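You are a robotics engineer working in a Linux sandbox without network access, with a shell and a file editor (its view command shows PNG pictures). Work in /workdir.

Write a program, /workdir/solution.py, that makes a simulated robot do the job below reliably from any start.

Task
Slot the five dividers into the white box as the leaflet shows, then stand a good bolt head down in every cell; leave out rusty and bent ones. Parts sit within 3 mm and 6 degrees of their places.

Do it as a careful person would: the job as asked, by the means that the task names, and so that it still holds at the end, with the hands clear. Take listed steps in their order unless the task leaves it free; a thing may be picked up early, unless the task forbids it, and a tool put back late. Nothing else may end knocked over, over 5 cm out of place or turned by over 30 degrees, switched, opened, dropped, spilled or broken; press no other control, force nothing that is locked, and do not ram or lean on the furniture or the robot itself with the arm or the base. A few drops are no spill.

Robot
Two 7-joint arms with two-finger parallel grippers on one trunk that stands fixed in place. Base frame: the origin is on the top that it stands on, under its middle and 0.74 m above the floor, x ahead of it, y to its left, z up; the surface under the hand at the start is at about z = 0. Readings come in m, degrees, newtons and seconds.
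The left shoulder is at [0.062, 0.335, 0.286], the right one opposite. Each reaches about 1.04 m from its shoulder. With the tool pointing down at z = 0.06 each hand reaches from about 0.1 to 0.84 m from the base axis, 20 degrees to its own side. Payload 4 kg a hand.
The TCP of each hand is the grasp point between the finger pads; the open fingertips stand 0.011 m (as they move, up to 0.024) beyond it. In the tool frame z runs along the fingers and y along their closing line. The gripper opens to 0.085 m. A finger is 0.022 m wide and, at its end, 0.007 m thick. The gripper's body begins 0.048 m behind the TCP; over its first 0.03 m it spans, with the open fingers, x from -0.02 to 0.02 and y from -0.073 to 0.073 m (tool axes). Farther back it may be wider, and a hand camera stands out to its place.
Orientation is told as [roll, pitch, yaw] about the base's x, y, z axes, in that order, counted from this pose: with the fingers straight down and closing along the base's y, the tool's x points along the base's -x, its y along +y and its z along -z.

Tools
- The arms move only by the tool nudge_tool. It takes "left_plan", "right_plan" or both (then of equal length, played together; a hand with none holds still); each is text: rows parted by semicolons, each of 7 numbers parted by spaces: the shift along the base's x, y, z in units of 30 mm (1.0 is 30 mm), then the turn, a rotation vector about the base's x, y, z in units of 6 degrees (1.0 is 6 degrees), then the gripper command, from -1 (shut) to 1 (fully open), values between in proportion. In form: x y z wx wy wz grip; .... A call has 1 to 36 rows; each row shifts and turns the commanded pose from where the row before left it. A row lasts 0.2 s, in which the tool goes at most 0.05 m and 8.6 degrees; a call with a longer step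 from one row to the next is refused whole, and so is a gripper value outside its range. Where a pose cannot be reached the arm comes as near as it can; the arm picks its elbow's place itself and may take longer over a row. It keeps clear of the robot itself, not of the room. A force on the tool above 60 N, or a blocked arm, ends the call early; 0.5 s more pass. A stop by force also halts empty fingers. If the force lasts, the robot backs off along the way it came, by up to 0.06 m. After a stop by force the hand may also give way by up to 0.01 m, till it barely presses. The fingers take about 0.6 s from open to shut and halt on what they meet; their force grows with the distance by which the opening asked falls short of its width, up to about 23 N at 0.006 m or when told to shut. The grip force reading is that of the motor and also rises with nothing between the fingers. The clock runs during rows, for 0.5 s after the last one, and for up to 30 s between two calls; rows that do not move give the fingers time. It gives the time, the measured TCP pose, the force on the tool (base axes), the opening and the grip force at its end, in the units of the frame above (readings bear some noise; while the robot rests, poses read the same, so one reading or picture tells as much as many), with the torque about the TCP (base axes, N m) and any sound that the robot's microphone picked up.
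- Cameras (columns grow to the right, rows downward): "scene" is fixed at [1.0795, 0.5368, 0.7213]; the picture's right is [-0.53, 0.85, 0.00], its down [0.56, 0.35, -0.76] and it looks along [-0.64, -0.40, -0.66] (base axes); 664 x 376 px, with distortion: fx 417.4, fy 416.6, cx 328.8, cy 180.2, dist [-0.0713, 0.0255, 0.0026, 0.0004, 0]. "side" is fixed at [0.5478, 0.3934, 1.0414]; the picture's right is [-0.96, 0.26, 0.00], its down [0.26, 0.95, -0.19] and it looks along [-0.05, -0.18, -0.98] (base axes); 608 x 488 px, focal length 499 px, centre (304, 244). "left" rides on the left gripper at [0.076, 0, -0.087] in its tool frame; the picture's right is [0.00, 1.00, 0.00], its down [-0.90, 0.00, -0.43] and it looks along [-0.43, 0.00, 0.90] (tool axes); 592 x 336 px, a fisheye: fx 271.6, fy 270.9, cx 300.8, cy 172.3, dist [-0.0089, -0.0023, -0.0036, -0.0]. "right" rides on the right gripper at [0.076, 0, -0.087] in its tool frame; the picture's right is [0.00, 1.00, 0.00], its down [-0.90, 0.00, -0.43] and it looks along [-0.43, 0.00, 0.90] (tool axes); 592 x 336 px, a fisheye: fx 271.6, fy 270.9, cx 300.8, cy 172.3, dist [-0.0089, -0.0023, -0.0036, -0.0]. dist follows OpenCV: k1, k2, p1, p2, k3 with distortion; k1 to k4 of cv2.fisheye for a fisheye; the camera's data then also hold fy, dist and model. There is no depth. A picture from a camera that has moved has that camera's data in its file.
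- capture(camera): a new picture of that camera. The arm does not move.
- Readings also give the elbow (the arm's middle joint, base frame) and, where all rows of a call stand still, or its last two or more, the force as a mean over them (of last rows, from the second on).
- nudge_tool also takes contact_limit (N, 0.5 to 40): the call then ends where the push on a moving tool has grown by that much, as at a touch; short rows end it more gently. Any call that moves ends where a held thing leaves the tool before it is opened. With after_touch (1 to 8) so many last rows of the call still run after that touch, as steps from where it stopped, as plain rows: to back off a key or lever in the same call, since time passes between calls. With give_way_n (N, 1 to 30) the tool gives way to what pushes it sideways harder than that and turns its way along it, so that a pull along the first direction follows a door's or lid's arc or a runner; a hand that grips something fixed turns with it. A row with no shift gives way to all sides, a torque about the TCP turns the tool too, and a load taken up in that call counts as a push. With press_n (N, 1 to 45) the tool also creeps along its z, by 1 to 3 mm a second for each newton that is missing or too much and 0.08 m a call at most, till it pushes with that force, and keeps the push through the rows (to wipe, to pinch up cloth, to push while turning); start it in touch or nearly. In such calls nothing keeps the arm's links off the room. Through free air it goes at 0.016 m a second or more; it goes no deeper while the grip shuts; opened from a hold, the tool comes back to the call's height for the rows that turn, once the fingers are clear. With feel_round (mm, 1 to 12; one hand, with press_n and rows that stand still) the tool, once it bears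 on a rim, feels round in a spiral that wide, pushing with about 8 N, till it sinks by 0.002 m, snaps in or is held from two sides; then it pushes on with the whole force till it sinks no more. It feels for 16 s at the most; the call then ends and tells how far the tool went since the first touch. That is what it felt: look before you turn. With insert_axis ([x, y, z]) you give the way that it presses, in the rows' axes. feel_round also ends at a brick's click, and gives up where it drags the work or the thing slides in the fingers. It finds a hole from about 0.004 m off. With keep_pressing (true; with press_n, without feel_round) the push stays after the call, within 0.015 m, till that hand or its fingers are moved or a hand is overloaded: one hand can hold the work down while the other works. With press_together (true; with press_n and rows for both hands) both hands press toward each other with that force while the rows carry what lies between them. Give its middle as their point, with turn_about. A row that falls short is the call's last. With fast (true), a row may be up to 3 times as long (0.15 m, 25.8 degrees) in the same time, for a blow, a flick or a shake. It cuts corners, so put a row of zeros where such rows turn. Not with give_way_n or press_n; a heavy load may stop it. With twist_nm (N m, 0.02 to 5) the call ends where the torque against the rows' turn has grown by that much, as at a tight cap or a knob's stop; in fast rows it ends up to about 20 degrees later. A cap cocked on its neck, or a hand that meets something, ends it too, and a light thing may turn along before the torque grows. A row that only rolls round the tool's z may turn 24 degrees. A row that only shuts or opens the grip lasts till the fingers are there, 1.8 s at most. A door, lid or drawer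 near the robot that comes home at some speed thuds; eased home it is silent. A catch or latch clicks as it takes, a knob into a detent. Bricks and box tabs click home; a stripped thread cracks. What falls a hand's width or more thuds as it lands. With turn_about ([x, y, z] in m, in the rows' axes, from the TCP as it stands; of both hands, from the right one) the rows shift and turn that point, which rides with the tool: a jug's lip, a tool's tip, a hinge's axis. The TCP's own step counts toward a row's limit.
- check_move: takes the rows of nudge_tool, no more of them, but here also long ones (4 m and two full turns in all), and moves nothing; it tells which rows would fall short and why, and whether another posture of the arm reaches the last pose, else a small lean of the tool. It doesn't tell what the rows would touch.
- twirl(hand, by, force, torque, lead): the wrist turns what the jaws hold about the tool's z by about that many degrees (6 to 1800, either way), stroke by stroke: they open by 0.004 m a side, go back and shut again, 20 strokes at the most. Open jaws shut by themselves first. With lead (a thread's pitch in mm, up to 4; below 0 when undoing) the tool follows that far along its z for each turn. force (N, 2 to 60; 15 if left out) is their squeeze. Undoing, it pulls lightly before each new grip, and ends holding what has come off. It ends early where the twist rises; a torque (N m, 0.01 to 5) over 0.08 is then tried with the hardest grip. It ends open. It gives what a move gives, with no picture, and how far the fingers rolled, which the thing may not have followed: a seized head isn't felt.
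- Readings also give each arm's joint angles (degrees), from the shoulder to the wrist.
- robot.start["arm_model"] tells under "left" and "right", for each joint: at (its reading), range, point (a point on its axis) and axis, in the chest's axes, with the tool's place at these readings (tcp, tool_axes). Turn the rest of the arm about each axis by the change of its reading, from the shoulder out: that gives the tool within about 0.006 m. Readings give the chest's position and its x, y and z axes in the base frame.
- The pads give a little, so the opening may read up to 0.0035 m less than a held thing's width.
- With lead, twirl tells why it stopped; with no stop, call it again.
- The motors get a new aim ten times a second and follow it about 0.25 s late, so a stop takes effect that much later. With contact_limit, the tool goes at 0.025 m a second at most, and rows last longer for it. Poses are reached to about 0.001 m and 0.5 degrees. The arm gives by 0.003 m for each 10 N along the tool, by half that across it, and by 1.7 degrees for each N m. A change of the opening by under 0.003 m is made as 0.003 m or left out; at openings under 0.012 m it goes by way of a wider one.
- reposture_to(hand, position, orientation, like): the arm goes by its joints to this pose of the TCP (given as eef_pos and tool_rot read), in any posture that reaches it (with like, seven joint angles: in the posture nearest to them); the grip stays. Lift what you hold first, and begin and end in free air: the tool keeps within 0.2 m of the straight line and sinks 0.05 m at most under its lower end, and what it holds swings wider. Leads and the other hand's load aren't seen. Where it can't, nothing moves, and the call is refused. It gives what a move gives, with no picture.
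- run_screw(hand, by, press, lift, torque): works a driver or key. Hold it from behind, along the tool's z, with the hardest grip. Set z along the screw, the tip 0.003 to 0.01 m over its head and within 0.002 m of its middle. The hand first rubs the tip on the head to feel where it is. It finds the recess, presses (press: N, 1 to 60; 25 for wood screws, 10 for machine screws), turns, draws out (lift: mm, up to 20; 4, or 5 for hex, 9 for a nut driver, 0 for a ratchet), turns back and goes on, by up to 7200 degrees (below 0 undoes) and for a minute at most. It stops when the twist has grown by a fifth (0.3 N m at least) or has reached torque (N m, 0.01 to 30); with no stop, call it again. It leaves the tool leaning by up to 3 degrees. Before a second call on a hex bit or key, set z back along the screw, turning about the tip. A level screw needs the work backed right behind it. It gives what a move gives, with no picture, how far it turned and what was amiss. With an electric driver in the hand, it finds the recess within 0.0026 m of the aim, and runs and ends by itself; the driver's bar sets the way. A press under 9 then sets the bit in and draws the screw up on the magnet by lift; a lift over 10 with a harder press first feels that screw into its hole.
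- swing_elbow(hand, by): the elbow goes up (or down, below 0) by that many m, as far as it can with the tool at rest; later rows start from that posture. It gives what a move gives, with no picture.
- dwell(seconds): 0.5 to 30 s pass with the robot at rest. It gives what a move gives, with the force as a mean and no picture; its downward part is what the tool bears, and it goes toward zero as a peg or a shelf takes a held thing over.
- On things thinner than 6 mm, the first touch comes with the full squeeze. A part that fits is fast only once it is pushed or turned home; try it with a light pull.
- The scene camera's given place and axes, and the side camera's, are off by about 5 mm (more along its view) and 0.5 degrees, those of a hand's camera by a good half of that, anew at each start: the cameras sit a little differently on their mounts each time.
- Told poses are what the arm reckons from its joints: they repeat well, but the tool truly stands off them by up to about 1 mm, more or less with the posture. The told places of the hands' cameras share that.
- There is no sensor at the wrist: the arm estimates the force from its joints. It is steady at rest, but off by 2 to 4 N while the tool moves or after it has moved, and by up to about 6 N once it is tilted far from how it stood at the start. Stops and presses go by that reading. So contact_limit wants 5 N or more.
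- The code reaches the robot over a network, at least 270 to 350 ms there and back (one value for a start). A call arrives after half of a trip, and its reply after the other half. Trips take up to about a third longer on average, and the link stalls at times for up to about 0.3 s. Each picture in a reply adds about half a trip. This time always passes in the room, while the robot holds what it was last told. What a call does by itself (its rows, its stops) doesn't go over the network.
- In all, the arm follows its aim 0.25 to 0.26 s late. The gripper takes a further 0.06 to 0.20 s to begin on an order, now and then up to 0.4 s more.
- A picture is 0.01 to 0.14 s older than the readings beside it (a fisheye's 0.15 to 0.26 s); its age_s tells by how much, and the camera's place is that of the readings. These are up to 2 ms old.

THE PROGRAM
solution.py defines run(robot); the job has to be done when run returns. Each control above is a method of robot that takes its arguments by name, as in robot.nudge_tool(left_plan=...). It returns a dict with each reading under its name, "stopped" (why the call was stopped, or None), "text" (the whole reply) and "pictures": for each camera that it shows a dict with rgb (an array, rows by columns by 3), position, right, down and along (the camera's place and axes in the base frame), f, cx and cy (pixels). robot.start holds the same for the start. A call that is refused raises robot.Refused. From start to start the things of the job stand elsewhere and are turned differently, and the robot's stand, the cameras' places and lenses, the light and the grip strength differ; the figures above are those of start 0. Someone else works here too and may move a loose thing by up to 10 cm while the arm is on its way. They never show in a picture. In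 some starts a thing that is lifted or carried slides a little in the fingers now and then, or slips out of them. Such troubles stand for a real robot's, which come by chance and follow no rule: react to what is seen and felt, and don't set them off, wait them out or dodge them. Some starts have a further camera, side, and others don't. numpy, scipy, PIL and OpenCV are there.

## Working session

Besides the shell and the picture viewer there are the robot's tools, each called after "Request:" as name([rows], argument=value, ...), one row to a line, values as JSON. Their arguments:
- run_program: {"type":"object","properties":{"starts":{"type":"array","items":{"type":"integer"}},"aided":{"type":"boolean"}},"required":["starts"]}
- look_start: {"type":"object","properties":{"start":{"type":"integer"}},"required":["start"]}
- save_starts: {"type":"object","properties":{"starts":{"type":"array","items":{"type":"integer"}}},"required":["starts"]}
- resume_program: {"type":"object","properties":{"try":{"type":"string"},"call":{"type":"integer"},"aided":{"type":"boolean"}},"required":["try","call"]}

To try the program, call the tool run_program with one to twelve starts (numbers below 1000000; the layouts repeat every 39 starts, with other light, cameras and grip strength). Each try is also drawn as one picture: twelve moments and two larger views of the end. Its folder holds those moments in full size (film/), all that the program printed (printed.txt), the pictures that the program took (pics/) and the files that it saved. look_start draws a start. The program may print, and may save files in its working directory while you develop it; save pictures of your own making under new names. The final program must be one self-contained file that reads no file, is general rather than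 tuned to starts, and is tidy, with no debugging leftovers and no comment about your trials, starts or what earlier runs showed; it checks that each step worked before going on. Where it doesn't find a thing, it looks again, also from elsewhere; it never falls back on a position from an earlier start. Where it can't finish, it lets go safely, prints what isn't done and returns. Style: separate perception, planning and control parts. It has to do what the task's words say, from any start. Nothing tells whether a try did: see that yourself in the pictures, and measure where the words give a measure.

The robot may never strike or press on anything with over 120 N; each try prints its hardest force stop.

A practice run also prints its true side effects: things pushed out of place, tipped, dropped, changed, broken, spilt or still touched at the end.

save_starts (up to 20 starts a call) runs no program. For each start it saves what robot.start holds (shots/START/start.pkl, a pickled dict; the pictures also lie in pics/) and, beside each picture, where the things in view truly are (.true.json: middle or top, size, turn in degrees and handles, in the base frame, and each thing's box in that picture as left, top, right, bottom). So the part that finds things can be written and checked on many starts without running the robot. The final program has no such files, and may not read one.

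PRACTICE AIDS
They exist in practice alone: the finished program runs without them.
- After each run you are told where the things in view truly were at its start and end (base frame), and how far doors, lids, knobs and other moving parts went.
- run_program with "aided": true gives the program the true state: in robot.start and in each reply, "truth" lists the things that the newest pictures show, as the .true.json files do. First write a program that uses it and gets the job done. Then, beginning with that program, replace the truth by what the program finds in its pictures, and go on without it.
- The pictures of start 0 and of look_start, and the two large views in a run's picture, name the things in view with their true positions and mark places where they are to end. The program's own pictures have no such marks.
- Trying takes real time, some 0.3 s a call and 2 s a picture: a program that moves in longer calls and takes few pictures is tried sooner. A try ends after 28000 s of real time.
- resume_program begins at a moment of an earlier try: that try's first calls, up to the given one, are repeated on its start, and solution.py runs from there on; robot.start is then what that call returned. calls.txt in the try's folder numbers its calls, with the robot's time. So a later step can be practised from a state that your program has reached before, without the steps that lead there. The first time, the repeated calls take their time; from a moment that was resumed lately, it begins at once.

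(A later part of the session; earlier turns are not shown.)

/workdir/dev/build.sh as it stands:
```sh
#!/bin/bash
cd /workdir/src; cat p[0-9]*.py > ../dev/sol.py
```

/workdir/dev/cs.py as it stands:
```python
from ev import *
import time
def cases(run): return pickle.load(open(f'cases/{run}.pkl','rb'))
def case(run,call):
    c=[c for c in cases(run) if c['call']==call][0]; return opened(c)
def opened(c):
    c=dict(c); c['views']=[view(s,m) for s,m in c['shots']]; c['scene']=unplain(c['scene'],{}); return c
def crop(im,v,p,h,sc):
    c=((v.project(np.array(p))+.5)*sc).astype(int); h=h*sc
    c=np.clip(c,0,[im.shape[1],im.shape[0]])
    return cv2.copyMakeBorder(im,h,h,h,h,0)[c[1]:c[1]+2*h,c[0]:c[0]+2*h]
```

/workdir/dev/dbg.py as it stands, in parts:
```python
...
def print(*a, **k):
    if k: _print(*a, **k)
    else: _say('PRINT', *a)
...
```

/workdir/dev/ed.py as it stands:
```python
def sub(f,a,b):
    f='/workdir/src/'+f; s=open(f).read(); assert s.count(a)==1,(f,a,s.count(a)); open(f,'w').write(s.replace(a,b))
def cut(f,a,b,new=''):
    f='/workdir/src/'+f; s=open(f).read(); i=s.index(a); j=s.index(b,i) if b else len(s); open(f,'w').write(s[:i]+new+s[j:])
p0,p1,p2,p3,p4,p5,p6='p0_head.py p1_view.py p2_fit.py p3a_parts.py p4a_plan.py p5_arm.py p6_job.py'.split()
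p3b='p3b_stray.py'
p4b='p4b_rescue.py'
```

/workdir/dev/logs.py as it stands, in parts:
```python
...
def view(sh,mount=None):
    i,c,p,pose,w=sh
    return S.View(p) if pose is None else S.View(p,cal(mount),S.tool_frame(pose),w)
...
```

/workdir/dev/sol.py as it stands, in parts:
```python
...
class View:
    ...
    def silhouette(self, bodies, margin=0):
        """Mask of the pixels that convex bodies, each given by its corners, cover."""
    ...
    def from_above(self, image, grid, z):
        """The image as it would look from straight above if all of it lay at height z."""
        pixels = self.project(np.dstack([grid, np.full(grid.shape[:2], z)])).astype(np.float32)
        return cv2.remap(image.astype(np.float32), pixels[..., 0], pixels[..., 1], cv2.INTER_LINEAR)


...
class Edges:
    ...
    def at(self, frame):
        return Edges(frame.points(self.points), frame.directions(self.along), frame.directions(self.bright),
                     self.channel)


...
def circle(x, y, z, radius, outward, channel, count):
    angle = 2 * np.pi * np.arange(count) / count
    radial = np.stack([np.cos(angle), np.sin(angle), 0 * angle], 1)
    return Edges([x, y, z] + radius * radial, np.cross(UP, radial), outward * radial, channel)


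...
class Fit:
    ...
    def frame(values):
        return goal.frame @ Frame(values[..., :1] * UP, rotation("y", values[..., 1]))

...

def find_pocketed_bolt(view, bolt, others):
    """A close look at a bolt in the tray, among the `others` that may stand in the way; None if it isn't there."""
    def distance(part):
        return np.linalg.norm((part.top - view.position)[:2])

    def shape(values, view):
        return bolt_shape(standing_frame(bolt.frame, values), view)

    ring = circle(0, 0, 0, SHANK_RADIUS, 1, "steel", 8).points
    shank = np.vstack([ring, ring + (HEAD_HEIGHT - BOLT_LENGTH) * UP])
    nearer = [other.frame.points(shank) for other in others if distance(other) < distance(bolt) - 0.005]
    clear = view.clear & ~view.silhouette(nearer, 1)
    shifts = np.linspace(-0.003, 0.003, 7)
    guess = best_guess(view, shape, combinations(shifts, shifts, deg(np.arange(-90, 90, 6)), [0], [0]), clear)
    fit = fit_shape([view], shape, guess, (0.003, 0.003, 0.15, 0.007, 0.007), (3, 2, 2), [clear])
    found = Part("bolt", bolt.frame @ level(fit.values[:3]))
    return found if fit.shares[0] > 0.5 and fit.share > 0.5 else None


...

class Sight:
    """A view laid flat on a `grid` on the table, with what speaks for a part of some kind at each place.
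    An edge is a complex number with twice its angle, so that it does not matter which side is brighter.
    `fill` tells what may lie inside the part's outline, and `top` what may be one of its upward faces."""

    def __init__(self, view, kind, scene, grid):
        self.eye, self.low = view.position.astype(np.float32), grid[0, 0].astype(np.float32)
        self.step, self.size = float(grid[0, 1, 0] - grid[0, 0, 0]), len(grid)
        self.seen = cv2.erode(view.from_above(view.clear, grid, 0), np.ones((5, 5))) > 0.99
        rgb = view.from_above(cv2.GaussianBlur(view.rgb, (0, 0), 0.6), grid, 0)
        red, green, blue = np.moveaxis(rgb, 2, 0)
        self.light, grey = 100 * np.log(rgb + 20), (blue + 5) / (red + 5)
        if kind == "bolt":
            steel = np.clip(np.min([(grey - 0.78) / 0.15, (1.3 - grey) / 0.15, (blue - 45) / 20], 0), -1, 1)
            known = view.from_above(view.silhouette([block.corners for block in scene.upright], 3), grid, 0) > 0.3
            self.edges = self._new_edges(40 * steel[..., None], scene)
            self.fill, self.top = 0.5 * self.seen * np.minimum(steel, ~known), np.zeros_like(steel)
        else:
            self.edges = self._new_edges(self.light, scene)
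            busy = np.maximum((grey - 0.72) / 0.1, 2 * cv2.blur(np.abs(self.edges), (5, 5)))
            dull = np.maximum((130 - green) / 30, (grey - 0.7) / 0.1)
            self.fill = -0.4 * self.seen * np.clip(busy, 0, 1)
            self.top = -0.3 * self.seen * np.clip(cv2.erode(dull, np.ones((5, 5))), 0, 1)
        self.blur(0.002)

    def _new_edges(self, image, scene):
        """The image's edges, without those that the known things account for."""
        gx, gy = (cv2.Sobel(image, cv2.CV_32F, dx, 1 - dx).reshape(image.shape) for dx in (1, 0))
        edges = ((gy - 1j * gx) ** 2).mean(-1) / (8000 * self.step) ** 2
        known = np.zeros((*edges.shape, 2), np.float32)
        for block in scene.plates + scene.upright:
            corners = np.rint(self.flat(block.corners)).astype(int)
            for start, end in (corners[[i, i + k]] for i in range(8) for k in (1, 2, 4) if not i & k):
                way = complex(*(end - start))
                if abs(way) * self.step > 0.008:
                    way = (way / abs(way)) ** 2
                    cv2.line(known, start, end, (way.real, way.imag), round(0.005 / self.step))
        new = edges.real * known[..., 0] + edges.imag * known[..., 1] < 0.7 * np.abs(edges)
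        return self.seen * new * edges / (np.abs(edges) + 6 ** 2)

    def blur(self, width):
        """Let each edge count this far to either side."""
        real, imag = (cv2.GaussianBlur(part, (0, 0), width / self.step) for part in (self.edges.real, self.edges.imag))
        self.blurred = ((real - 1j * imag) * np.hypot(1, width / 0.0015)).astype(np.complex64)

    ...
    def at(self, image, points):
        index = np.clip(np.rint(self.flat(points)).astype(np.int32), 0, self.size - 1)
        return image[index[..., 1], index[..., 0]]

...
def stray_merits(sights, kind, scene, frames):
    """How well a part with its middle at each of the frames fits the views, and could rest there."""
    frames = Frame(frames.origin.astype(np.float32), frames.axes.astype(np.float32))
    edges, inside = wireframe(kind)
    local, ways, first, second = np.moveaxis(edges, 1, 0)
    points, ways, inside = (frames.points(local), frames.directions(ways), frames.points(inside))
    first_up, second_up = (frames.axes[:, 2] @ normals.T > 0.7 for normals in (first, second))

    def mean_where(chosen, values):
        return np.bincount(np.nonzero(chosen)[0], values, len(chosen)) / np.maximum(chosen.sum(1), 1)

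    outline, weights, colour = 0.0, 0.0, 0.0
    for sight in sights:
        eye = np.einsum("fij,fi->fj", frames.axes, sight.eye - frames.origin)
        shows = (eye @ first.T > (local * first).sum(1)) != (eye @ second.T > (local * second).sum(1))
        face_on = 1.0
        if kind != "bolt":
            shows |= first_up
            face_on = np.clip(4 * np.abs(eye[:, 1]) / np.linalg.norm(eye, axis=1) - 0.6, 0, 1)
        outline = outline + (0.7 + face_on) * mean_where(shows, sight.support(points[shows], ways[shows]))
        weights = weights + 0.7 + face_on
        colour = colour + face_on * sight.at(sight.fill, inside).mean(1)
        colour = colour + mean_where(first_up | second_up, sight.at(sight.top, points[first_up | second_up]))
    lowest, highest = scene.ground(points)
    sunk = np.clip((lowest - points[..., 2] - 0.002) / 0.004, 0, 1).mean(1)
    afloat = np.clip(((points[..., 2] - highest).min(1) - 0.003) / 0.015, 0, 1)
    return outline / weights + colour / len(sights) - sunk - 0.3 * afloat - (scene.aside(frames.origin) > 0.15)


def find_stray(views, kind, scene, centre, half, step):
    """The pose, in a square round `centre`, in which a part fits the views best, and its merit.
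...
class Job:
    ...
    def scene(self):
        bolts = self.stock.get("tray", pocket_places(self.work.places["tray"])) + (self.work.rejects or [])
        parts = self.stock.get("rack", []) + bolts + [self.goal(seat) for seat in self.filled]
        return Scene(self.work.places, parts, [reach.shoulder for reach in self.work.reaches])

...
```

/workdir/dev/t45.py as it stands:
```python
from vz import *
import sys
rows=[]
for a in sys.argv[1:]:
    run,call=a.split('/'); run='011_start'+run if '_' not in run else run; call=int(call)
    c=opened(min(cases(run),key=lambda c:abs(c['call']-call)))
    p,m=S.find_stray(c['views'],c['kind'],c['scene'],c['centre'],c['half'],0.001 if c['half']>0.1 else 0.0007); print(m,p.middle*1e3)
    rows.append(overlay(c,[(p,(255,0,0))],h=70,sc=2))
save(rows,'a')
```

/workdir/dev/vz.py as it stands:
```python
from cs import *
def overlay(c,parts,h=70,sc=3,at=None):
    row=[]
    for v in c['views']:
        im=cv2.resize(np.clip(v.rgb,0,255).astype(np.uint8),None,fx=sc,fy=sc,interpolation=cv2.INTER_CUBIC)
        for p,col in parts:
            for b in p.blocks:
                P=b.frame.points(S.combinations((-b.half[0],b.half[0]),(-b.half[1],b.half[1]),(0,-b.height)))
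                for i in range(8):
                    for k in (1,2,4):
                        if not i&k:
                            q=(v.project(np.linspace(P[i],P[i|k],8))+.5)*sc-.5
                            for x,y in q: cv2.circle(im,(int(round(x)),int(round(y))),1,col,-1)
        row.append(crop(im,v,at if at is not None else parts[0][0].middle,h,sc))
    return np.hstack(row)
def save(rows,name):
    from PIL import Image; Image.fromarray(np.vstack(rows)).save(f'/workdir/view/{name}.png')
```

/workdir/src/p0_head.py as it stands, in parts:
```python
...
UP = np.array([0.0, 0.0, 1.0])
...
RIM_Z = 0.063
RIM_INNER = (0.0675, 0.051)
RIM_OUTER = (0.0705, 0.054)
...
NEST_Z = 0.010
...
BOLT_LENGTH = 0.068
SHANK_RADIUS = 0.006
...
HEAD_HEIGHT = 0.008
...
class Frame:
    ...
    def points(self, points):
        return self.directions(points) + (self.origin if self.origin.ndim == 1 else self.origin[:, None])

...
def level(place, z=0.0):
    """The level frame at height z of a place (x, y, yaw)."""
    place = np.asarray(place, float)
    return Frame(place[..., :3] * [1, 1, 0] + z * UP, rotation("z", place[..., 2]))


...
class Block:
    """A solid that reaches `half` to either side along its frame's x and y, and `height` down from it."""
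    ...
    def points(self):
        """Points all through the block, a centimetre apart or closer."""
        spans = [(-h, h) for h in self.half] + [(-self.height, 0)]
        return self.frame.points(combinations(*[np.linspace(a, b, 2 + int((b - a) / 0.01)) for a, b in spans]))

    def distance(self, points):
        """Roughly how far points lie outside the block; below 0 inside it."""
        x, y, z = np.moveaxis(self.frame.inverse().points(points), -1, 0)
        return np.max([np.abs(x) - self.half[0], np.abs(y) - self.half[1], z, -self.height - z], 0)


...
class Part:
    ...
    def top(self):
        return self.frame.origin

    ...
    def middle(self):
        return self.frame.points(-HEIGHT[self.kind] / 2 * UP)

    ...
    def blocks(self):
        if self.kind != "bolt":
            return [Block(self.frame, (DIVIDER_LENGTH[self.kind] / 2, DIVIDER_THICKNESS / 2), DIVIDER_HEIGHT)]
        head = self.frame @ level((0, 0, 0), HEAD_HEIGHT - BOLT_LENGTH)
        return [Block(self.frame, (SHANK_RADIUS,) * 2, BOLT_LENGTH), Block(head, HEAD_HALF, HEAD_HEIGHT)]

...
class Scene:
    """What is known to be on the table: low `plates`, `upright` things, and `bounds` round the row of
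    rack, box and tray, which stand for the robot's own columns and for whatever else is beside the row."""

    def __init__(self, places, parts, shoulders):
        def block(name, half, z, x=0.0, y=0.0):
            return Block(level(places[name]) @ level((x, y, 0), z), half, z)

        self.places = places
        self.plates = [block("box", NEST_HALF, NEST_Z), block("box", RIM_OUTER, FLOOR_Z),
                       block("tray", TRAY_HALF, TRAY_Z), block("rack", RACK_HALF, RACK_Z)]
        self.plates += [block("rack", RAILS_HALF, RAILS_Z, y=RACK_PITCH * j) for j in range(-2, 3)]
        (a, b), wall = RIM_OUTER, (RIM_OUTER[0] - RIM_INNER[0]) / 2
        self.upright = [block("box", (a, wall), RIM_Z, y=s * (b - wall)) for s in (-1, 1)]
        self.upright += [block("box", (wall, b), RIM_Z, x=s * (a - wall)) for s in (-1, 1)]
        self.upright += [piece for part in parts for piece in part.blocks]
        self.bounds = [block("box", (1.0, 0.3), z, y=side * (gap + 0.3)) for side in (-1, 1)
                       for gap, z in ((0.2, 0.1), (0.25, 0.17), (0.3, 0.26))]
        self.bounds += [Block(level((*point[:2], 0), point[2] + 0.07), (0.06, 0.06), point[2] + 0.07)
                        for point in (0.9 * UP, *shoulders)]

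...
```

```bash
cd /workdir; awk '/^\[105\]/{p=1} p' runs/013_start26/log.txt | grep -v "accept\|Not done" | head -70 | cut -c1-200
```

```text
[105] STOP stopped in row 8 (left hand): the held thing left the tool; the comman [0.5755, 0.2032, 0.179] [1.5, -1.4, -0.2] 0.0 t 211.6
[105] PRINT Trouble: stopped in row 8 (left hand): the held thing left the tool; the commanded pose is now the measured one
[109]   find_seated_bolt None
[111]   find_seated_bolt None
[115]   survey tray left 11
[127]   find_stray bolt 0.2 merit 0.27 [564.  95.  27.] tilt 88 TRUE long divider [0.525, 0.154, 0.038] yaw 180.0 tilt 0
[129]   find_seated_bolt None
[131]   find_seated_bolt None
[133]   find_seated_bolt None
[135]   find_seated_bolt None
[137]   find_seated_bolt None
[139]   find_seated_bolt None
[141]   find_seated_bolt None
[143]   find_seated_bolt None
[145]   find_seated_bolt None
[147]   find_seated_bolt None
[149]   find_seated_bolt None
[151]   find_seated_bolt None
[153]   find_seated_bolt None
[155]   find_seated_bolt None
[157]   find_seated_bolt None
[159]   find_seated_bolt None
[161]   find_seated_bolt None
[163]   find_seated_bolt None
[165]   find_seated_bolt None
[167]   find_seated_bolt None
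[169]   find_seated_bolt None
[171]   find_seated_bolt None
[173]   find_seated_bolt None
[175]   find_seated_bolt None
[175]   plan_transfer ====== left [0.575, 0.203, 0.082] pitch 0 [0.189, 0.12, 0.08]
[177]   find_pocketed_bolt [ -0.62  -0.41   0.     0.     0.   -17.63]
[181]   feel [-0.48 -0.8   0.    0.1   0.2   0.21] [-1.7, 1.4, 1.8] 0.0301
[182]   pinch left 0.0115 [-1.5, 1.4, 1.9] [-0.48 -0.6  -0.2   0.1   0.1   0.21]
[183] STOP stopped in row 4 (left hand): the held thing left the tool; the comman [0.1886, 0.1201, 0.1402] [0.6, -0.1, -1.2] 0.0 t 388.5
[183] PRINT Trouble: stopped in row 4 (left hand): the held thing left the tool; the commanded pose is now the measured one
[189]   survey tray left 11
[201]   find_stray bolt 0.2 merit 0.13 [577. 205.  78.] tilt 59 TRUE bright long bolt [0.56, 0.207, 0.069] yaw 161.0 tilt 65
[203]   find_seated_bolt None
[205]   find_seated_bolt None
[207]   find_seated_bolt None
[209]   find_seated_bolt None
[211]   find_seated_bolt None
[213]   find_seated_bolt None
[215]   find_seated_bolt None
[217]   find_seated_bolt None
[219]   find_seated_bolt None
[221]   find_seated_bolt None
[223]   find_seated_bolt None
[225]   find_seated_bolt None
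[227]   find_seated_bolt None
[229]   find_seated_bolt None
[231]   find_seated_bolt None
[233]   find_seated_bolt None
[235]   find_seated_bolt None
[237]   find_seated_bolt None
[239]   find_seated_bolt None
[241]   find_seated_bolt None
[243]   find_seated_bolt None
[245]   find_seated_bolt None
[247]   find_seated_bolt [13.99 11.47  0.    0.    0.    5.18]
[247] PRINT The bolt at (+50, +33) mm from the box's middle sits badly; setting it again.
[252] STOP stopped in row 4 (left hand): the force on the tool changed by as much [0.5905, 0.2147, 0.0981] [-0.5, 0.3, 1.6] 0.0221 t 540.3
[252]   feel [-1.22 -0.18 -7.1   0.   -0.5   0.02] [-0.5, 0.3, 1.6] 0.0221
[252] PRINT Trouble: the fingers met something on their way to the part
[258]   survey tray left 11
[270]   find_stray bolt 0.2 merit 0.17 [564. 100.  38.] tilt 96 TRUE long divider [0.525, 0.154, 0.038] yaw 180.0 tilt 0
[272]   find_seated_bolt None
[274]   find_seated_bolt None
[276]   find_seated_bolt None
```

```bash
cd /workdir/dev; cat mkset.py t46.py t47.py; ls cases; grep -h "find_stray bolt" ../runs/01[0-3]*/log.txt | sed 's/  */ /g' | cut -c1-140 | awk '{print}' | head -70
```

```text
"""collect find_stray calls (views, scene, truth) of runs into cases/<run>.pkl"""
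from ev import *
import sys
os.makedirs('cases',exist_ok=True)
for run in sys.argv[1:]:
    L=load(run); sh={s[0]:s for s in shots(L)}; out=[]
    for n,i,a,o in pickle.load(open(f'/workdir/runs/{run}/ev.pkl','rb')):
        if n!='find_stray': continue
        views,kind,scene=a[0],a[1],a[2]
        seen={}
        for j in range(max(0,i-12),i+1):
            for t in L[j][2].get('truth',[]): seen[(t['name'],tuple(np.round(t['centre'],2)))]=t
        known=[unplain(p,sh).middle for p in scene[2]]
        loose=[t for t in seen.values() if (('bolt' in t['name'] and 'bright' in t['name']) if kind=='bolt' else kind in t['name']) and min(np.linalg.norm(np.array(known)-t['centre'],axis=1))>0.006]
        out.append(dict(run=run,call=i,shots=[(sh[v[1]],v[2]) for v in views],kind=kind,scene=scene,centre=a[3],half=a[4],truth=loose))
    pickle.dump(out,open(f'cases/{run}.pkl','wb'))
    for c in out: print(run,c['call'],c['kind'],c['half'],c['centre'].round(2).tolist(),[(t['centre'],t['yaw'],t['tilt']) for t in c['truth']])
from cs import *
import sys,glob
k=int(sys.argv[1]); n=0
for f in sorted(glob.glob('cases/*.pkl')):
    run=f[6:-4]
    if len(sys.argv)>2 and not run.startswith(sys.argv[2]): continue
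    for c in cases(run):
        n+=1
        if n%2!=k: continue
        c=opened(c); t=time.time()
        p,m=S.find_stray(c['views'],c['kind'],c['scene'],c['centre'],c['half'],0.001 if c['half']>0.1 else 0.0007)
        T=c['truth']; d=min(T,key=lambda t:np.linalg.norm(p.middle-t['centre'])) if T else None
        err=np.linalg.norm(p.middle-d['centre'])*1e3 if d else 999
        near=min([np.abs(np.array(t['centre'])[:2]-c['centre'][:2]).max() for t in T],default=9)
        print(run[4:],c['call'],c['kind'],c['half'],'%.1f'%(time.time()-t),'%.2f'%m,'%.1f'%err,'%.0f'%np.degrees(np.arccos(p.frame.axes[2,2])),d['tilt'] if d else -1,'%.2f'%near,*(p.middle*1e3).round(),flush=True)
import numpy as np
R=[l.split() for f in('o1.txt','o2.txt') for l in open(f)]
for bolt in (0,1):
    r=[x for x in R if (x[2]=='bolt')==bolt]
    hit=[x for x in r if float(x[6])<6]; miss=[x for x in r if float(x[6])>=6]
    print('bolt' if bolt else 'div','time',np.mean([float(x[4]) for x in r]).round(1),'hits',len(hit),np.percentile([float(x[5]) for x in hit],[0,10,50,100]),'err',np.percentile([float(x[6]) for x in hit],[50,90,100]),'tilt err',np.percentile([abs(float(x[7])-float(x[8])) for x in hit],[50,90,100]))
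    print(' top misses:'); [print('  ',*x) for x in sorted(miss,key=lambda x:-float(x[5]))[:7]]
    print(' missed though near:'); [print('  ',*x) for x in miss if float(x[9])<0.6*float(x[3])]
011_start22.pkl
011_start23.pkl
011_start24.pkl
011_start25.pkl
011_start26.pkl
011_start27.pkl
011_start28.pkl
011_start29.pkl
[235] find_stray bolt 0.2 merit 0.43 [713.8 53.8 88.5] tilt 45 x [-0. -0.71 0.71] z [0.01 0.71 0.71] TRUE bright long bolt [0.57, 0.128, 0.0
[243] find_stray bolt 0.09 merit 0.42 [760.8 109.9 103.9] tilt 91 x [-0.99 0.11 0. ] z [ 0.11 0.99 -0.02] TRUE bright long bolt [0.57, 0.128
[372] find_stray bolt 0.2 merit 0.36 [713.3 69. 64.6] tilt 93 x [-0. -0.05 -1. ] z [ 0.01 1. -0.05] TRUE bright long bolt [0.553, 0.024, 0.0
[380] find_stray bolt 0.09 merit 0.39 [764.2 91.5 107.7] tilt 97 x [ 0.01 0.12 -0.99] z [ 0.04 -0.99 -0.12] TRUE bright long bolt [0.553, 0.
[422] find_stray bolt 0.2 merit 0.34 [713.1 77.2 104.2] tilt 27 x [-0.07 0.89 -0.44] z [0.03 0.45 0.89] TRUE bright long bolt [0.553, 0.024,
[431] find_stray bolt 0.09 merit 0.41 [732.7 119.1 104. ] tilt 91 x [0.98 0.2 0.03] z [-0.2 0.98 -0.02] TRUE bright long bolt [0.553, 0.024,
[494] find_stray bolt 0.2 merit 0.49 [427.2 413.1 33. ] tilt 1 x [ 1. 0.01 -0. ] z [ 0. -0.01 1. ] TRUE bright long bolt [0.388, 0.171, 0.00
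[502] find_stray bolt 0.09 merit 0.68 [487.7 363.6 19.7] tilt 117 x [ 0.82 -0.28 -0.5 ] z [ 0.03 0.89 -0.46] TRUE bright long bolt [0.388, 0
[554] find_stray bolt 0.2 merit 0.59 [600.9 384.4 4.4] tilt 91 x [ 0.99 -0.12 -0. ] z [-0.12 -0.99 -0.02] TRUE bright long bolt [0.388, 0.17
[563] find_stray bolt 0.09 merit 0.5 [605.2 467.3 32.1] tilt 3 x [ 1. -0. -0.04] z [ 0.04 -0.01 1. ] TRUE bright long bolt [0.388, 0.171, 0.
[584] find_stray bolt 0.2 merit 0.47 [354.1 384.2 4.5] tilt 91 x [ 0.99 -0.11 -0. ] z [-0.11 -0.99 -0.02] TRUE bright long bolt [0.388, 0.17
[593] find_stray bolt 0.09 merit 0.51 [349.5 427.7 91.2] tilt 107 x [ 0.3 -0.05 -0.95] z [-0.95 0.04 -0.3 ] TRUE bright long bolt [0.388, 0.
[611] find_stray bolt 0.2 merit 0.47 [354.6 384. 4.5] tilt 91 x [ 0.99 -0.11 -0. ] z [-0.11 -0.99 -0.02] TRUE bright long bolt [0.388, 0.171
[619] find_stray bolt 0.09 merit 0.68 [324. 465.6 30.5] tilt 172 x [-0.01 0.99 0.14] z [-0. 0.14 -0.99] TRUE bright long bolt [0.388, 0.171,
[628] find_stray bolt 0.2 merit 0.38 [713.6 34.1 67.5] tilt 75 x [-0. -0.26 -0.97] z [ 0.01 -0.97 0.26] TRUE bright long bolt [0.553, 0.024,
[636] find_stray bolt 0.09 merit 0.4 [761.9 88.8 103.9] tilt 91 x [-0.99 0.12 0.01] z [ 0.12 0.99 -0.01] TRUE bright long bolt [0.553, 0.024
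[646] find_stray bolt 0.2 merit 0.35 [ 644.5 -228.3 106.8] tilt 34 x [-0.78 0.29 -0.55] z [-0.55 0.11 0.83] TRUE bright long bolt [0.552, -0
[655] find_stray bolt 0.09 merit 0.5 [ 716.3 -159.2 53.3] tilt 147 x [-0. 0.84 0.54] z [ 0.01 0.54 -0.84] TRUE bright long bolt [0.552, -0.0
[673] find_stray bolt 0.2 merit 0.48 [370.4 376.5 32.8] tilt 9 x [ 0.91 0.42 -0.06] z [ 0.12 -0.11 0.99] TRUE bright long bolt [0.388, 0.171
[681] find_stray bolt 0.09 merit 0.67 [326.1 460.7 30.7] tilt 172 x [ 0.99 0.02 -0.14] z [-0.14 0.05 -0.99] TRUE bright long bolt [0.388, 0.
[700] find_stray bolt 0.2 merit 0.66 [601.7 384.3 4.5] tilt 91 x [ 0.99 -0.1 -0. ] z [-0.1 -0.99 -0.02] TRUE bright long bolt [0.388, 0.171,
[709] find_stray bolt 0.09 merit 0.45 [607.7 466.7 27.6] tilt 150 x [0.87 0.04 0.49] z [ 0.49 0.03 -0.87] TRUE bright long bolt [0.388, 0.17
[728] find_stray bolt 0.2 merit 0.48 [619.6 385.9 4.4] tilt 91 x [-0.99 0.12 -0. ] z [ 0.12 0.99 -0.02] TRUE bright long bolt [0.388, 0.171,
[737] find_stray bolt 0.09 merit 0.4 [614.6 468.8 30.7] tilt 173 x [0.99 0.1 0.11] z [ 0.11 0.04 -0.99] TRUE bright long bolt [0.388, 0.171,
[755] find_stray bolt 0.2 merit 0.53 [387.3 170.1 9.4] tilt 91 x [0.72 0.4 0.57] z [-0.47 0.88 -0.02] TRUE bright long bolt [0.388, 0.171, 0
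[763] find_stray bolt 0.09 merit 0.62 [387.5 170.4 7.1] tilt 95 x [-0.64 -0.43 -0.63] z [-0.49 0.87 -0.09] TRUE bright long bolt [0.388, 0.1
[228] find_stray bolt 0.2 merit 0.56 [245.7 -43.5 16. ] tilt 83 x [-0. -0.15 -0.99] z [ 0.62 -0.78 0.12] TRUE bright long bolt [0.363, 0.044
[236] find_stray bolt 0.09 merit 0.64 [252. -51.7 17.8] tilt 86 x [-0.21 -0.21 -0.95] z [ 0.56 -0.83 0.06] TRUE bright long bolt [0.363, 0.0
[283] find_stray bolt 0.2 merit 0.63 [246.2 -44.2 16.2] tilt 83 x [-0. -0.15 -0.99] z [ 0.62 -0.78 0.11] TRUE bright long bolt [0.363, 0.044
[292] find_stray bolt 0.09 merit 0.68 [249.2 -48.5 9.8] tilt 102 x [ 0.24 -0.09 0.97] z [ 0.54 -0.81 -0.21] TRUE bright long bolt [0.363, 0.
[404] find_stray bolt 0.2 merit 0.61 [264.1 271.9 30.3] tilt 93 x [0.18 0.2 0.96] z [-0.62 0.79 -0.05] TRUE bright long bolt [0.264, 0.272, 
[412] find_stray bolt 0.09 merit 0.81 [264.1 271.8 29.9] tilt 96 x [ 0.38 0.17 -0.91] z [-0.58 0.81 -0.1 ] TRUE bright long bolt [0.264, 0.2
[445] find_stray bolt 0.2 merit 0.47 [419.1 310.5 92.2] tilt 89 x [0.05 0.09 0.99] z [ 0.71 -0.7 0.02] TRUE bright long bolt [0.269, 0.253, 
[453] find_stray bolt 0.09 merit 0.45 [432.9 335. 103.6] tilt 90 x [ 0.12 -0.99 -0.03] z [ 0.99 0.12 -0. ] TRUE bright long bolt [0.269, 0.2
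[461] find_stray bolt 0.2 merit 0.63 [251.1 -49.9 18.4] tilt 90 x [-0.04 -0.03 -1. ] z [ 0.58 -0.81 0. ] TRUE bright long bolt [0.363, 0.044
[470] find_stray bolt 0.09 merit 0.66 [244.7 -43. 15.8] tilt 82 x [ 0.05 -0.13 -0.99] z [ 0.61 -0.78 0.13] TRUE bright long bolt [0.363, 0.0
[480] find_stray bolt 0.2 merit 0.39 [ 386.3 -209.7 81.3] tilt 141 x [-0.57 0.53 0.63] z [-0.44 0.44 -0.78] TRUE bright long bolt [0.433, -0
[489] find_stray bolt 0.09 merit 0.62 [ 314.2 -139.1 25.9] tilt 138 x [-0.51 0.55 0.67] z [-0.48 0.47 -0.74] TRUE bright long bolt [0.433, -
[505] find_stray bolt 0.2 merit 0.54 [415.6 371.5 103.5] tilt 91 x [-0.43 -0.9 0. ] z [ 0.9 -0.43 -0.02] TRUE bright long bolt [0.269, 0.253
[513] find_stray bolt 0.09 merit 0.4 [395.4 400.2 103.9] tilt 91 x [-0.79 -0.61 0. ] z [-0.61 0.79 -0.02] TRUE bright long bolt [0.269, 0.25
[521] find_stray bolt 0.2 merit 0.63 [246.2 -44.6 16.2] tilt 83 x [-0. 0.15 0.99] z [ 0.63 -0.77 0.11] TRUE bright long bolt [0.363, 0.044, 
[530] find_stray bolt 0.09 merit 0.64 [251.4 -50.5 17.9] tilt 86 x [-0.16 -0.19 -0.97] z [ 0.56 -0.82 0.07] TRUE bright long bolt [0.363, 0.
[551] find_stray bolt 0.2 merit 0.53 [408. 350.2 128.7] tilt 91 x [-0.71 0.71 -0. ] z [-0.71 -0.71 -0.02] TRUE bright long bolt [0.269, 0.25
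[559] find_stray bolt 0.09 merit 0.39 [461.2 334. 104.2] tilt 90 x [ 0.79 0.61 -0. ] z [-0.61 0.79 -0. ] TRUE bright long bolt [0.269, 0.253
[568] find_stray bolt 0.2 merit 0.51 [247.2 -68.1 17.7] tilt 79 x [-0.08 -0.31 -0.95] z [ 0.63 -0.75 0.19] TRUE bright long bolt [0.363, 0.0
[576] find_stray bolt 0.09 merit 0.66 [238.2 -58.6 18. ] tilt 87 x [-0.02 -0.08 -1. ] z [ 0.61 -0.79 0.05] TRUE bright long bolt [0.363, 0.0
[584] find_stray bolt 0.2 merit 0.41 [ 382.8 -225.9 103.4] tilt 91 x [-0.95 -0.3 0. ] z [-0.3 0.95 -0.02] TRUE bright long bolt [0.433, -0.0
[592] find_stray bolt 0.09 merit 0.38 [ 328.6 -195.6 -3.1] tilt 89 x [0.89 0.46 0. ] z [-0.46 0.89 0.02] TRUE bright long bolt [0.433, -0.02
[608] find_stray bolt 0.2 merit 0.54 [364.6 365.3 84. ] tilt 115 x [-0.34 0.26 -0.91] z [ 0.64 -0.64 -0.42] TRUE bright long bolt [0.269, 0.
[616] find_stray bolt 0.09 merit 0.38 [426.3 337.5 103.9] tilt 91 x [ 0.68 0.73 -0.02] z [ 0.73 -0.68 -0.02] TRUE bright long bolt [0.269, 0
[625] find_stray bolt 0.2 merit 0.5 [246.1 -66.5 18.3] tilt 77 x [0.01 0.3 0.95] z [ 0.63 -0.75 0.23] TRUE bright long bolt [0.363, 0.044, 0
[633] find_stray bolt 0.09 merit 0.7 [239.1 -59.4 18.5] tilt 87 x [0.04 0.09 1. ] z [ 0.61 -0.79 0.05] TRUE bright long bolt [0.363, 0.044, 
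[641] find_stray bolt 0.2 merit 0.39 [ 379.4 -222.9 103.3] tilt 91 x [0.98 0.2 0.01] z [-0.2 0.98 -0.03] TRUE bright long bolt [0.433, -0.02
[649] find_stray bolt 0.09 merit 0.38 [ 388.1 -248.4 103.9] tilt 91 x [0.72 0.7 0.02] z [ 0.7 -0.71 -0.02] TRUE bright long bolt [0.433, -0.
[665] find_stray bolt 0.2 merit 0.54 [399.2 371.6 103.3] tilt 91 x [-1. 0.02 -0.04] z [ 0.02 1. -0.01] TRUE bright long bolt [0.269, 0.253, 
[673] find_stray bolt 0.09 merit 0.39 [415.4 365.3 103.9] tilt 90 x [0.98 0.2 0. ] z [-0.2 0.98 -0.01] TRUE bright long bolt [0.269, 0.253, 
[682] find_stray bolt 0.2 merit 0.49 [246.6 -67.2 18.8] tilt 76 x [-0.01 -0.33 -0.95] z [ 0.63 -0.74 0.25] TRUE bright long bolt [0.363, 0.0
[690] find_stray bolt 0.09 merit 0.7 [242.1 -62.9 19.5] tilt 85 x [0.05 0.15 0.99] z [ 0.6 -0.79 0.09] TRUE bright long bolt [0.363, 0.044, 
[698] find_stray bolt 0.2 merit 0.38 [711.6 60.1 103.3] tilt 90 x [-0.16 0.99 0.05] z [ 0.99 0.16 -0. ] TRUE bright long bolt [0.455, 0.043,
[706] find_stray bolt 0.09 merit 0.41 [731.9 22.5 103.9] tilt 91 x [0.82 0.57 0.03] z [ 0.57 -0.82 -0.02] TRUE bright long bolt [0.456, -0.0
[722] find_stray bolt 0.2 merit 0.53 [386.3 376.3 130.2] tilt 89 x [ 0.71 -0.71 -0.01] z [0.71 0.7 0.01] TRUE bright long bolt [0.269, 0.253
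[730] find_stray bolt 0.09 merit 0.4 [430.1 365. 103.9] tilt 90 x [-0.61 -0.79 0. ] z [ 0.79 -0.61 -0.01] TRUE bright long bolt [0.269, 0.25
[739] find_stray bolt 0.2 merit 0.51 [246.3 -66.7 18.4] tilt 77 x [-0.01 -0.29 -0.96] z [ 0.63 -0.75 0.22] TRUE bright long bolt [0.363, 0.0
[747] find_stray bolt 0.09 merit 0.7 [239.5 -59.5 19. ] tilt 87 x [-0.04 -0.11 -0.99] z [ 0.6 -0.8 0.06] TRUE bright long bolt [0.363, 0.044
[755] find_stray bolt 0.2 merit 0.39 [681.8 48.7 75.1] tilt 110 x [ 0.24 -0.24 -0.94] z [-0.65 0.68 -0.34] TRUE bright long bolt [0.455, 0.0
[763] find_stray bolt 0.09 merit 0.41 [721.9 33.3 103.8] tilt 91 x [-0.82 -0.57 -0.03] z [ 0.57 -0.82 -0.02] TRUE bright long bolt [0.455, 0
[779] find_stray bolt 0.2 merit 0.53 [401.6 371.8 103.5] tilt 91 x [-0.93 -0.38 0. ] z [-0.38 0.93 -0.02] TRUE bright long bolt [0.269, 0.25
[787] find_stray bolt 0.09 merit 0.39 [432.8 367.7 107.7] tilt 97 x [-0.09 0.09 -0.99] z [ 0.71 -0.69 -0.12] TRUE bright long bolt [0.269, 0
[796] find_stray bolt 0.2 merit 0.5 [246.4 -67. 18.8] tilt 75 x [0.01 0.34 0.94] z [ 0.62 -0.74 0.26] TRUE bright long bolt [0.363, 0.044, 0
[805] find_stray bolt 0.09 merit 0.67 [235.3 -55.3 10.2] tilt 103 x [-0.23 0.1 -0.97] z [ 0.57 -0.79 -0.22] TRUE bright long bolt [0.363, 0.
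```

```bash
cd /workdir/dev; python3 mkset.py 013_start26 012_start2{2,3,4,5,7,8,9} > o3.txt; grep bolt o3.txt | cut -c1-150 | head -60
```

```text
013_start26 127 bolt 0.2 [0.53, 0.17, 0.06] [([0.56, 0.207, 0.069], 161.0, 65)]
013_start26 201 bolt 0.2 [0.53, 0.17, 0.06] [([0.56, 0.207, 0.069], 161.0, 65)]
013_start26 270 bolt 0.2 [0.53, 0.17, 0.06] [([0.56, 0.207, 0.068], 140.0, 77)]
013_start26 341 bolt 0.2 [0.53, 0.17, 0.06] [([0.559, 0.207, 0.068], 146.0, 73)]
013_start26 350 bolt 0.08 [0.56, 0.21, 0.07] [([0.559, 0.207, 0.068], 146.0, 73)]
013_start26 447 bolt 0.2 [0.53, 0.17, 0.06] [([0.56, 0.207, 0.068], 140.0, 78)]
013_start26 517 bolt 0.2 [0.53, 0.17, 0.06] [([0.56, 0.207, 0.068], 140.0, 78)]
013_start26 587 bolt 0.2 [0.53, 0.17, 0.06] [([0.56, 0.207, 0.068], 148.0, 73)]
012_start24 426 bolt 0.2 [0.52, -0.03, 0.06] [([0.504, 0.148, 0.03], 153.0, 90), ([0.425, 0.127, 0.02], 102.0, 118)]
012_start24 434 bolt 0.08 [0.5, 0.15, 0.03] [([0.504, 0.148, 0.03], 153.0, 90), ([0.425, 0.127, 0.02], 102.0, 118)]
012_start24 515 bolt 0.2 [0.5, -0.23, 0.06] [([0.504, 0.148, 0.03], 153.0, 90)]
012_start24 523 bolt 0.2 [0.52, -0.03, 0.06] [([0.504, 0.148, 0.03], 153.0, 90)]
012_start24 533 bolt 0.2 [0.52, 0.22, 0.06] [([0.504, 0.148, 0.03], 153.0, 90)]
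012_start24 541 bolt 0.08 [0.51, 0.15, 0.03] [([0.504, 0.148, 0.03], 153.0, 90)]
```

```bash
cd /workdir/dev; cp -r ../src src_old6; cat > t54.py <<'E'
from cs import *
import sys,glob
k=int(sys.argv[1]); n=0
for f in sorted(glob.glob('cases/*.pkl')):
    run=f[6:-4]
    if len(sys.argv)>2 and not run.startswith(tuple(sys.argv[2:])): continue
    seen={}
    for c in cases(run):
        if c['kind']!='bolt': continue
        key=(c['half'],tuple(np.round(c['centre'][:2]*20)),len(c['scene'][2]),tuple(tuple(np.round(t['centre'],2)) for t in c['truth']))
        seen[key]=seen.get(key,0)+1
        if seen[key]>(1 if run<'012' else 3): continue
        n+=1
        if n%2!=k: continue
        c=opened(c); t=time.time()
        p,m=S.find_stray(c['views'],c['kind'],c['scene'],c['centre'],c['half'],0.001 if c['half']>0.1 else 0.0007)
        T=c['truth']; d=min(T,key=lambda t:np.linalg.norm(p.middle-t['centre'])) if T else None
        err=np.linalg.norm(p.middle-d['centre'])*1e3 if d else 999
        near=min([np.abs(np.array(t['centre'])[:2]-c['centre'][:2]).max() for t in T],default=9)
        print(run,c['call'],c['kind'],c['half'],'%.1f'%(time.time()-t),'%.2f'%m,'%.1f'%err,'%.0f'%np.degrees(np.arccos(p.frame.axes[2,2])),d['tilt'] if d else -1,'%.2f'%near,*(p.middle*1e3).round(),flush=True)
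E
cat > tb.sh <<'E'
export OMP_NUM_THREADS=1 OPENBLAS_NUM_THREADS=1
python3 t54.py 0 "$@" > o1.txt & python3 t54.py 1 "$@" > o2.txt; wait
python3 - <<'P'
import numpy as np
R=sorted([l.split() for f in('o1.txt','o2.txt') for l in open(f)],key=lambda x:(x[0],int(x[1])))
hit=[x for x in R if float(x[6])<6]; miss=[x for x in R if float(x[6])>=6]
print('n',len(R),'time',np.mean([float(x[4]) for x in R]).round(1),'hits',len(hit),'merit',np.percentile([float(x[5]) for x in hit],[0,10,50,100]),'err',np.percentile([float(x[6]) for x in hit],[50,90,100]),'tilt err',np.percentile([abs(float(x[7])-float(x[8])) for x in hit],[50,90,100]))
print(' weak hits:'); [print('  ',*x) for x in sorted(hit,key=lambda x:float(x[5]))[:6]]
print(' top misses:'); [print('  ',*x) for x in sorted(miss,key=lambda x:-float(x[5]))[:6]]
print(' missed though near:'); [print('  ',*x) for x in miss if float(x[9])<0.6*float(x[3])]
P
E
chmod +x tb.sh; time ./tb.sh
```

```text
n 42 time 3.2 hits 14 merit [0.53  0.743 0.96  1.06 ] err [1.8  2.64 5.1 ] tilt err [2.  4.7 5. ]
 weak hits:
   011_start28 461 bolt 0.2 3.2 0.53 5.1 80 83 0.22 270.0 250.0 34.0
   011_start24 628 bolt 0.2 3.2 0.74 2.4 93 90 0.20 386.0 171.0 6.0
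   011_start24 422 bolt 0.2 3.0 0.75 2.5 95 90 0.20 386.0 170.0 7.0
   012_start24 426 bolt 0.2 3.3 0.77 1.1 88 90 0.15 504.0 147.0 31.0
   011_start24 494 bolt 0.2 3.2 0.84 2.2 95 90 0.13 388.0 170.0 8.0
   011_start24 554 bolt 0.2 3.2 0.92 2.2 94 90 0.13 388.0 170.0 8.0
 top misses:
   011_start24 502 bolt 0.09 3.2 1.00 216.3 117 90 0.24 488.0 363.0 19.0
   011_start28 283 bolt 0.2 3.1 0.30 42.6 52 90 0.03 270.0 238.0 55.0
   011_start24 235 bolt 0.2 3.5 0.28 999.0 86 -1 9.00 594.0 -1.0 24.0
   011_start28 228 bolt 0.2 3.4 0.28 201.1 86 90 0.24 352.0 91.0 29.0
   011_start24 646 bolt 0.2 3.1 0.27 296.9 30 90 0.40 467.0 -113.0 42.0
   013_start26 127 bolt 0.2 3.3 0.27 119.6 88 65 0.04 564.0 95.0 27.0
 missed though near:
   011_start28 283 bolt 0.2 3.1 0.30 42.6 52 90 0.03 270.0 238.0 55.0
   013_start26 127 bolt 0.2 3.3 0.27 119.6 88 65 0.04 564.0 95.0 27.0
   013_start26 201 bolt 0.2 3.2 0.13 19.8 59 65 0.04 577.0 205.0 78.0
   013_start26 270 bolt 0.2 3.2 0.17 111.1 96 77 0.04 564.0 100.0 38.0
   013_start26 350 bolt 0.08 3.1 0.14 70.0 97 73 0.00 528.0 242.0 16.0
real	1m7.897s
user	2m11.666s
sys	0m1.934s
```

```bash
cd /workdir/dev; python3 - <<'E'
from ed import *
sub(p0,'''        self.places = places
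        self.plates''','''        self.places, self.parts = places, parts
        self.plates''')
sub(p3b,'''class Sight:''','''def known_steel(view, scene):
    """Mask of the pixels that look like steel anyway: the white outside of the box, and the standing bolts.
    Of those in the box only the upper part shows."""
    box = level(scene.places["box"], RIM_Z)
    outside, opening = Block(box, RIM_OUTER, RIM_Z - NEST_Z), Block(box, np.subtract(RIM_INNER, 0.003), 0)
    shanks = [shank_points(part, 0.042 if outside.distance(part.middle) < 0 else BOLT_LENGTH)
              for part in scene.parts if part.kind == "bolt"]
    heads = [part.blocks[1].corners for part in scene.parts if part.kind == "bolt" and outside.distance(part.middle) > 0]
    white = view.silhouette([outside.corners], 3) & ~view.silhouette([opening.corners])
    return white | view.silhouette(shanks + heads, 3)


class Sight:''')
sub(p3b,'''            known = view.from_above(view.silhouette([block.corners for block in scene.upright], 3), grid, 0) > 0.3
            self.edges = self._new_edges(40 * steel[..., None], scene)
''','''            known = view.from_above(known_steel(view, scene), grid, 0) > 0.3
            self.edges = self._edges(40 * steel[..., None]) * ~known
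''')
sub(p3b,'''            self.edges = self._new_edges(self.light, scene)
''','''            self.edges = self._unexplained(self._edges(self.light), scene)
''')
cut(p3b,'    def _new_edges','        known = np.zeros','''    def _edges(self, image):
        gx, gy = (cv2.Sobel(image, cv2.CV_32F, dx, 1 - dx).reshape(image.shape) for dx in (1, 0))
        edges = ((gy - 1j * gx) ** 2).mean(-1) / (8000 * self.step) ** 2
        return self.seen * edges / (np.abs(edges) + 6 ** 2)

    def _unexplained(self, edges, scene):
        """The edges without those that the known things account for."""
''')
cut(p3b,'        new = edges.real','    def blur','''        return edges * (edges.real * known[..., 0] + edges.imag * known[..., 1] < 0.7 * np.abs(edges))

''')
sub(p3,'''def find_pocketed_bolt''','''def shank_points(bolt, length):
    """Points round a bolt's tip, and round its shank this far below."""
    ring = circle(0, 0, 0, SHANK_RADIUS, 1, "steel", 8).points
    return bolt.frame.points(np.vstack([ring, ring - length * UP]))


def find_pocketed_bolt''')
cut(p3,'''    ring = circle(0, 0, 0, SHANK_RADIUS, 1, "steel", 8).points
    shank =''','    clear = view.clear & ~view.sil','''    nearer = [shank_points(other, BOLT_LENGTH - HEAD_HEIGHT) for other in others
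              if distance(other) < distance(bolt) - 0.005]
''')
E
./build.sh; ./tb.sh; grep 013 o1.txt o2.txt
```

```text
n 42 time 3.2 hits 17 merit [0.73  0.766 0.97  1.16 ] err [1.6  2.38 3.1 ] tilt err [2.  4.4 5. ]
 weak hits:
   011_start24 628 bolt 0.2 3.2 0.73 2.5 94 90 0.20 386.0 171.0 7.0
   011_start24 422 bolt 0.2 3.3 0.76 3.1 95 90 0.20 386.0 169.0 8.0
   012_start24 426 bolt 0.2 3.2 0.77 0.4 87 90 0.15 504.0 148.0 30.0
   011_start24 494 bolt 0.2 3.3 0.84 2.2 94 90 0.13 388.0 170.0 8.0
   011_start24 554 bolt 0.2 3.3 0.92 2.3 94 90 0.13 388.0 170.0 8.0
   013_start26 270 bolt 0.2 3.4 0.92 1.4 78 77 0.04 561.0 206.0 68.0
 top misses:
   011_start24 502 bolt 0.09 3.2 1.01 216.1 116 90 0.24 487.0 362.0 19.0
   011_start28 461 bolt 0.2 3.2 0.55 8.3 74 83 0.22 271.0 248.0 36.0
   011_start28 283 bolt 0.2 3.0 0.50 8.3 173 0 0.03 427.0 64.0 56.0
   011_start28 480 bolt 0.2 3.1 0.35 359.1 32 83 0.38 441.0 -62.0 39.0
   011_start24 646 bolt 0.2 2.9 0.27 291.7 150 90 0.40 466.0 -108.0 39.0
   012_start24 515 bolt 0.2 2.9 0.26 255.7 31 90 0.38 469.0 -105.0 44.0
 missed though near:
   011_start28 283 bolt 0.2 3.0 0.50 8.3 173 0 0.03 427.0 64.0 56.0
o1.txt:013_start26 201 bolt 0.2 3.2 0.95 1.6 66 65 0.04 561.0 206.0 70.0
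o1.txt:013_start26 350 bolt 0.08 3.1 1.00 1.2 73 73 0.00 560.0 206.0 69.0
o2.txt:013_start26 127 bolt 0.2 3.3 0.97 1.6 65 65 0.04 561.0 206.0 70.0
o2.txt:013_start26 270 bolt 0.2 3.4 0.92 1.4 78 77 0.04 561.0 206.0 68.0
```

```bash
cd /workdir/dev; python3 - <<'E'
from ed import *
sub(p0,'''        self.bounds = [block("box", (1.0''','''        self.shade = block("box", RIM_INNER, RIM_Z - 0.022)
        self.bounds = [block("box", (1.0''')
sub(p0,'''which stand for the robot's own columns and for whatever else is beside the row."""''','''which stand for the robot's own columns and for whatever else is beside the row.
    `shade` is the depth of the box, where no bolt shows between the dividers."""''')
cut(p3b,'def known_steel','class Sight','''def known_steel(view, scene):
    """Mask of the pixels that look like steel anyway: the white outside of the box, and the standing bolts."""
    box, bodies = level(scene.places["box"], RIM_Z), []
    outside, opening = Block(box, RIM_OUTER, RIM_Z - NEST_Z), Block(box, np.subtract(RIM_INNER, 0.003), 0)
    for bolt in (part for part in scene.parts if part.kind == "bolt"):
        if outside.distance(bolt.middle) < 0:
            bodies.append(shank_points(bolt, bolt.top[2] - scene.shade.frame.origin[2]))
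        else:
            bodies += [shank_points(bolt, BOLT_LENGTH), bolt.blocks[1].corners]
    return view.silhouette(bodies, 3) | view.silhouette([outside.corners], 3) & ~view.silhouette([opening.corners])


''')
sub(p3b,'''    outline, weights, colour = 0.0, 0.0, 0.0
''','''    outline, weights, colour = 0.0, 0.0, 0.0
    lit = scene.shade.distance(inside) > 0 if kind == "bolt" else 1.0
''')
sub(p3b,'face_on * sight.at(sight.fill, inside).mean(1)','face_on * (lit * sight.at(sight.fill, inside)).mean(1)')
E
./build.sh; ./tb.sh; grep "013\|28 283" o1.txt o2.txt
```

```text
n 42 time 3.2 hits 17 merit [0.73  0.766 0.97  1.16 ] err [1.5  2.42 3.1 ] tilt err [2. 5. 6.]
 weak hits:
   011_start24 628 bolt 0.2 3.3 0.73 2.3 94 90 0.20 386.0 171.0 7.0
   011_start24 422 bolt 0.2 3.4 0.76 3.1 95 90 0.20 386.0 169.0 8.0
   012_start24 426 bolt 0.2 3.3 0.77 0.4 87 90 0.15 504.0 148.0 30.0
   011_start24 494 bolt 0.2 3.3 0.85 1.8 96 90 0.13 388.0 170.0 8.0
   011_start24 554 bolt 0.2 3.3 0.92 2.6 94 90 0.13 388.0 170.0 8.0
   013_start26 270 bolt 0.2 3.0 0.92 1.5 78 77 0.04 561.0 206.0 68.0
 top misses:
   011_start24 502 bolt 0.09 3.2 1.01 216.1 116 90 0.24 487.0 362.0 19.0
   011_start28 283 bolt 0.2 3.0 0.57 7.8 175 0 0.03 427.0 63.0 56.0
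   011_start28 461 bolt 0.2 3.3 0.56 7.3 72 83 0.22 271.0 248.0 35.0
   011_start28 480 bolt 0.2 3.1 0.35 359.2 32 83 0.38 441.0 -62.0 39.0
   011_start24 646 bolt 0.2 3.1 0.27 291.8 150 90 0.40 466.0 -108.0 39.0
   012_start24 515 bolt 0.2 3.1 0.24 268.1 142 90 0.38 568.0 -112.0 37.0
 missed though near:
   011_start28 283 bolt 0.2 3.0 0.57 7.8 175 0 0.03 427.0 63.0 56.0
o1.txt:011_start28 283 bolt 0.2 3.0 0.57 7.8 175 0 0.03 427.0 63.0 56.0
o1.txt:013_start26 201 bolt 0.2 3.2 0.95 1.5 66 65 0.04 561.0 206.0 69.0
o1.txt:013_start26 350 bolt 0.08 3.2 1.00 1.2 73 73 0.00 560.0 206.0 69.0
o2.txt:013_start26 127 bolt 0.2 3.2 0.97 1.5 65 65 0.04 561.0 206.0 70.0
o2.txt:013_start26 270 bolt 0.2 3.0 0.92 1.5 78 77 0.04 561.0 206.0 68.0
```

```bash
cd /workdir/dev; python3 t45.py 28/283; python3 - <<'E'
from cs import *
c=case('011_start28',283); print(c['truth'],c['scene'].places,[p.middle.round(3) for p in c['scene'].parts if p.kind=='bolt' and p.middle[0]>0.38])
E
```

```text
0.5689663702733727 [427.1  63.   55.7]
[{'name': 'bright long bolt', 'centre': [0.264, 0.272, 0.03], 'size': [0.026, 0.012, 0.068], 'yaw': -142.0, 'tilt': 90, 'foot_top_z': [0.016, 0.044]}, {'name': 'bright long bolt', 'centre': [0.428, 0.062, 0.048], 'size': [0.026, 0.012, 0.068], 'yaw': 135.0, 'tilt': 0, 'foot_top_z': [0.014, 0.082]}] {'box': array([0.4, 0. , 2.4]), 'tray': array([0.2, 0.2, 2.4]), 'rack': array([ 0.6, -0.1,  2.2])} [array([0.5, 0. , 0. ]), array([ 0.5, -0. ,  0. ]), array([0.4, 0.1, 0. ]), array([ 0.4, -0. ,  0. ]), array([0.4, 0.1, 0. ])]
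```

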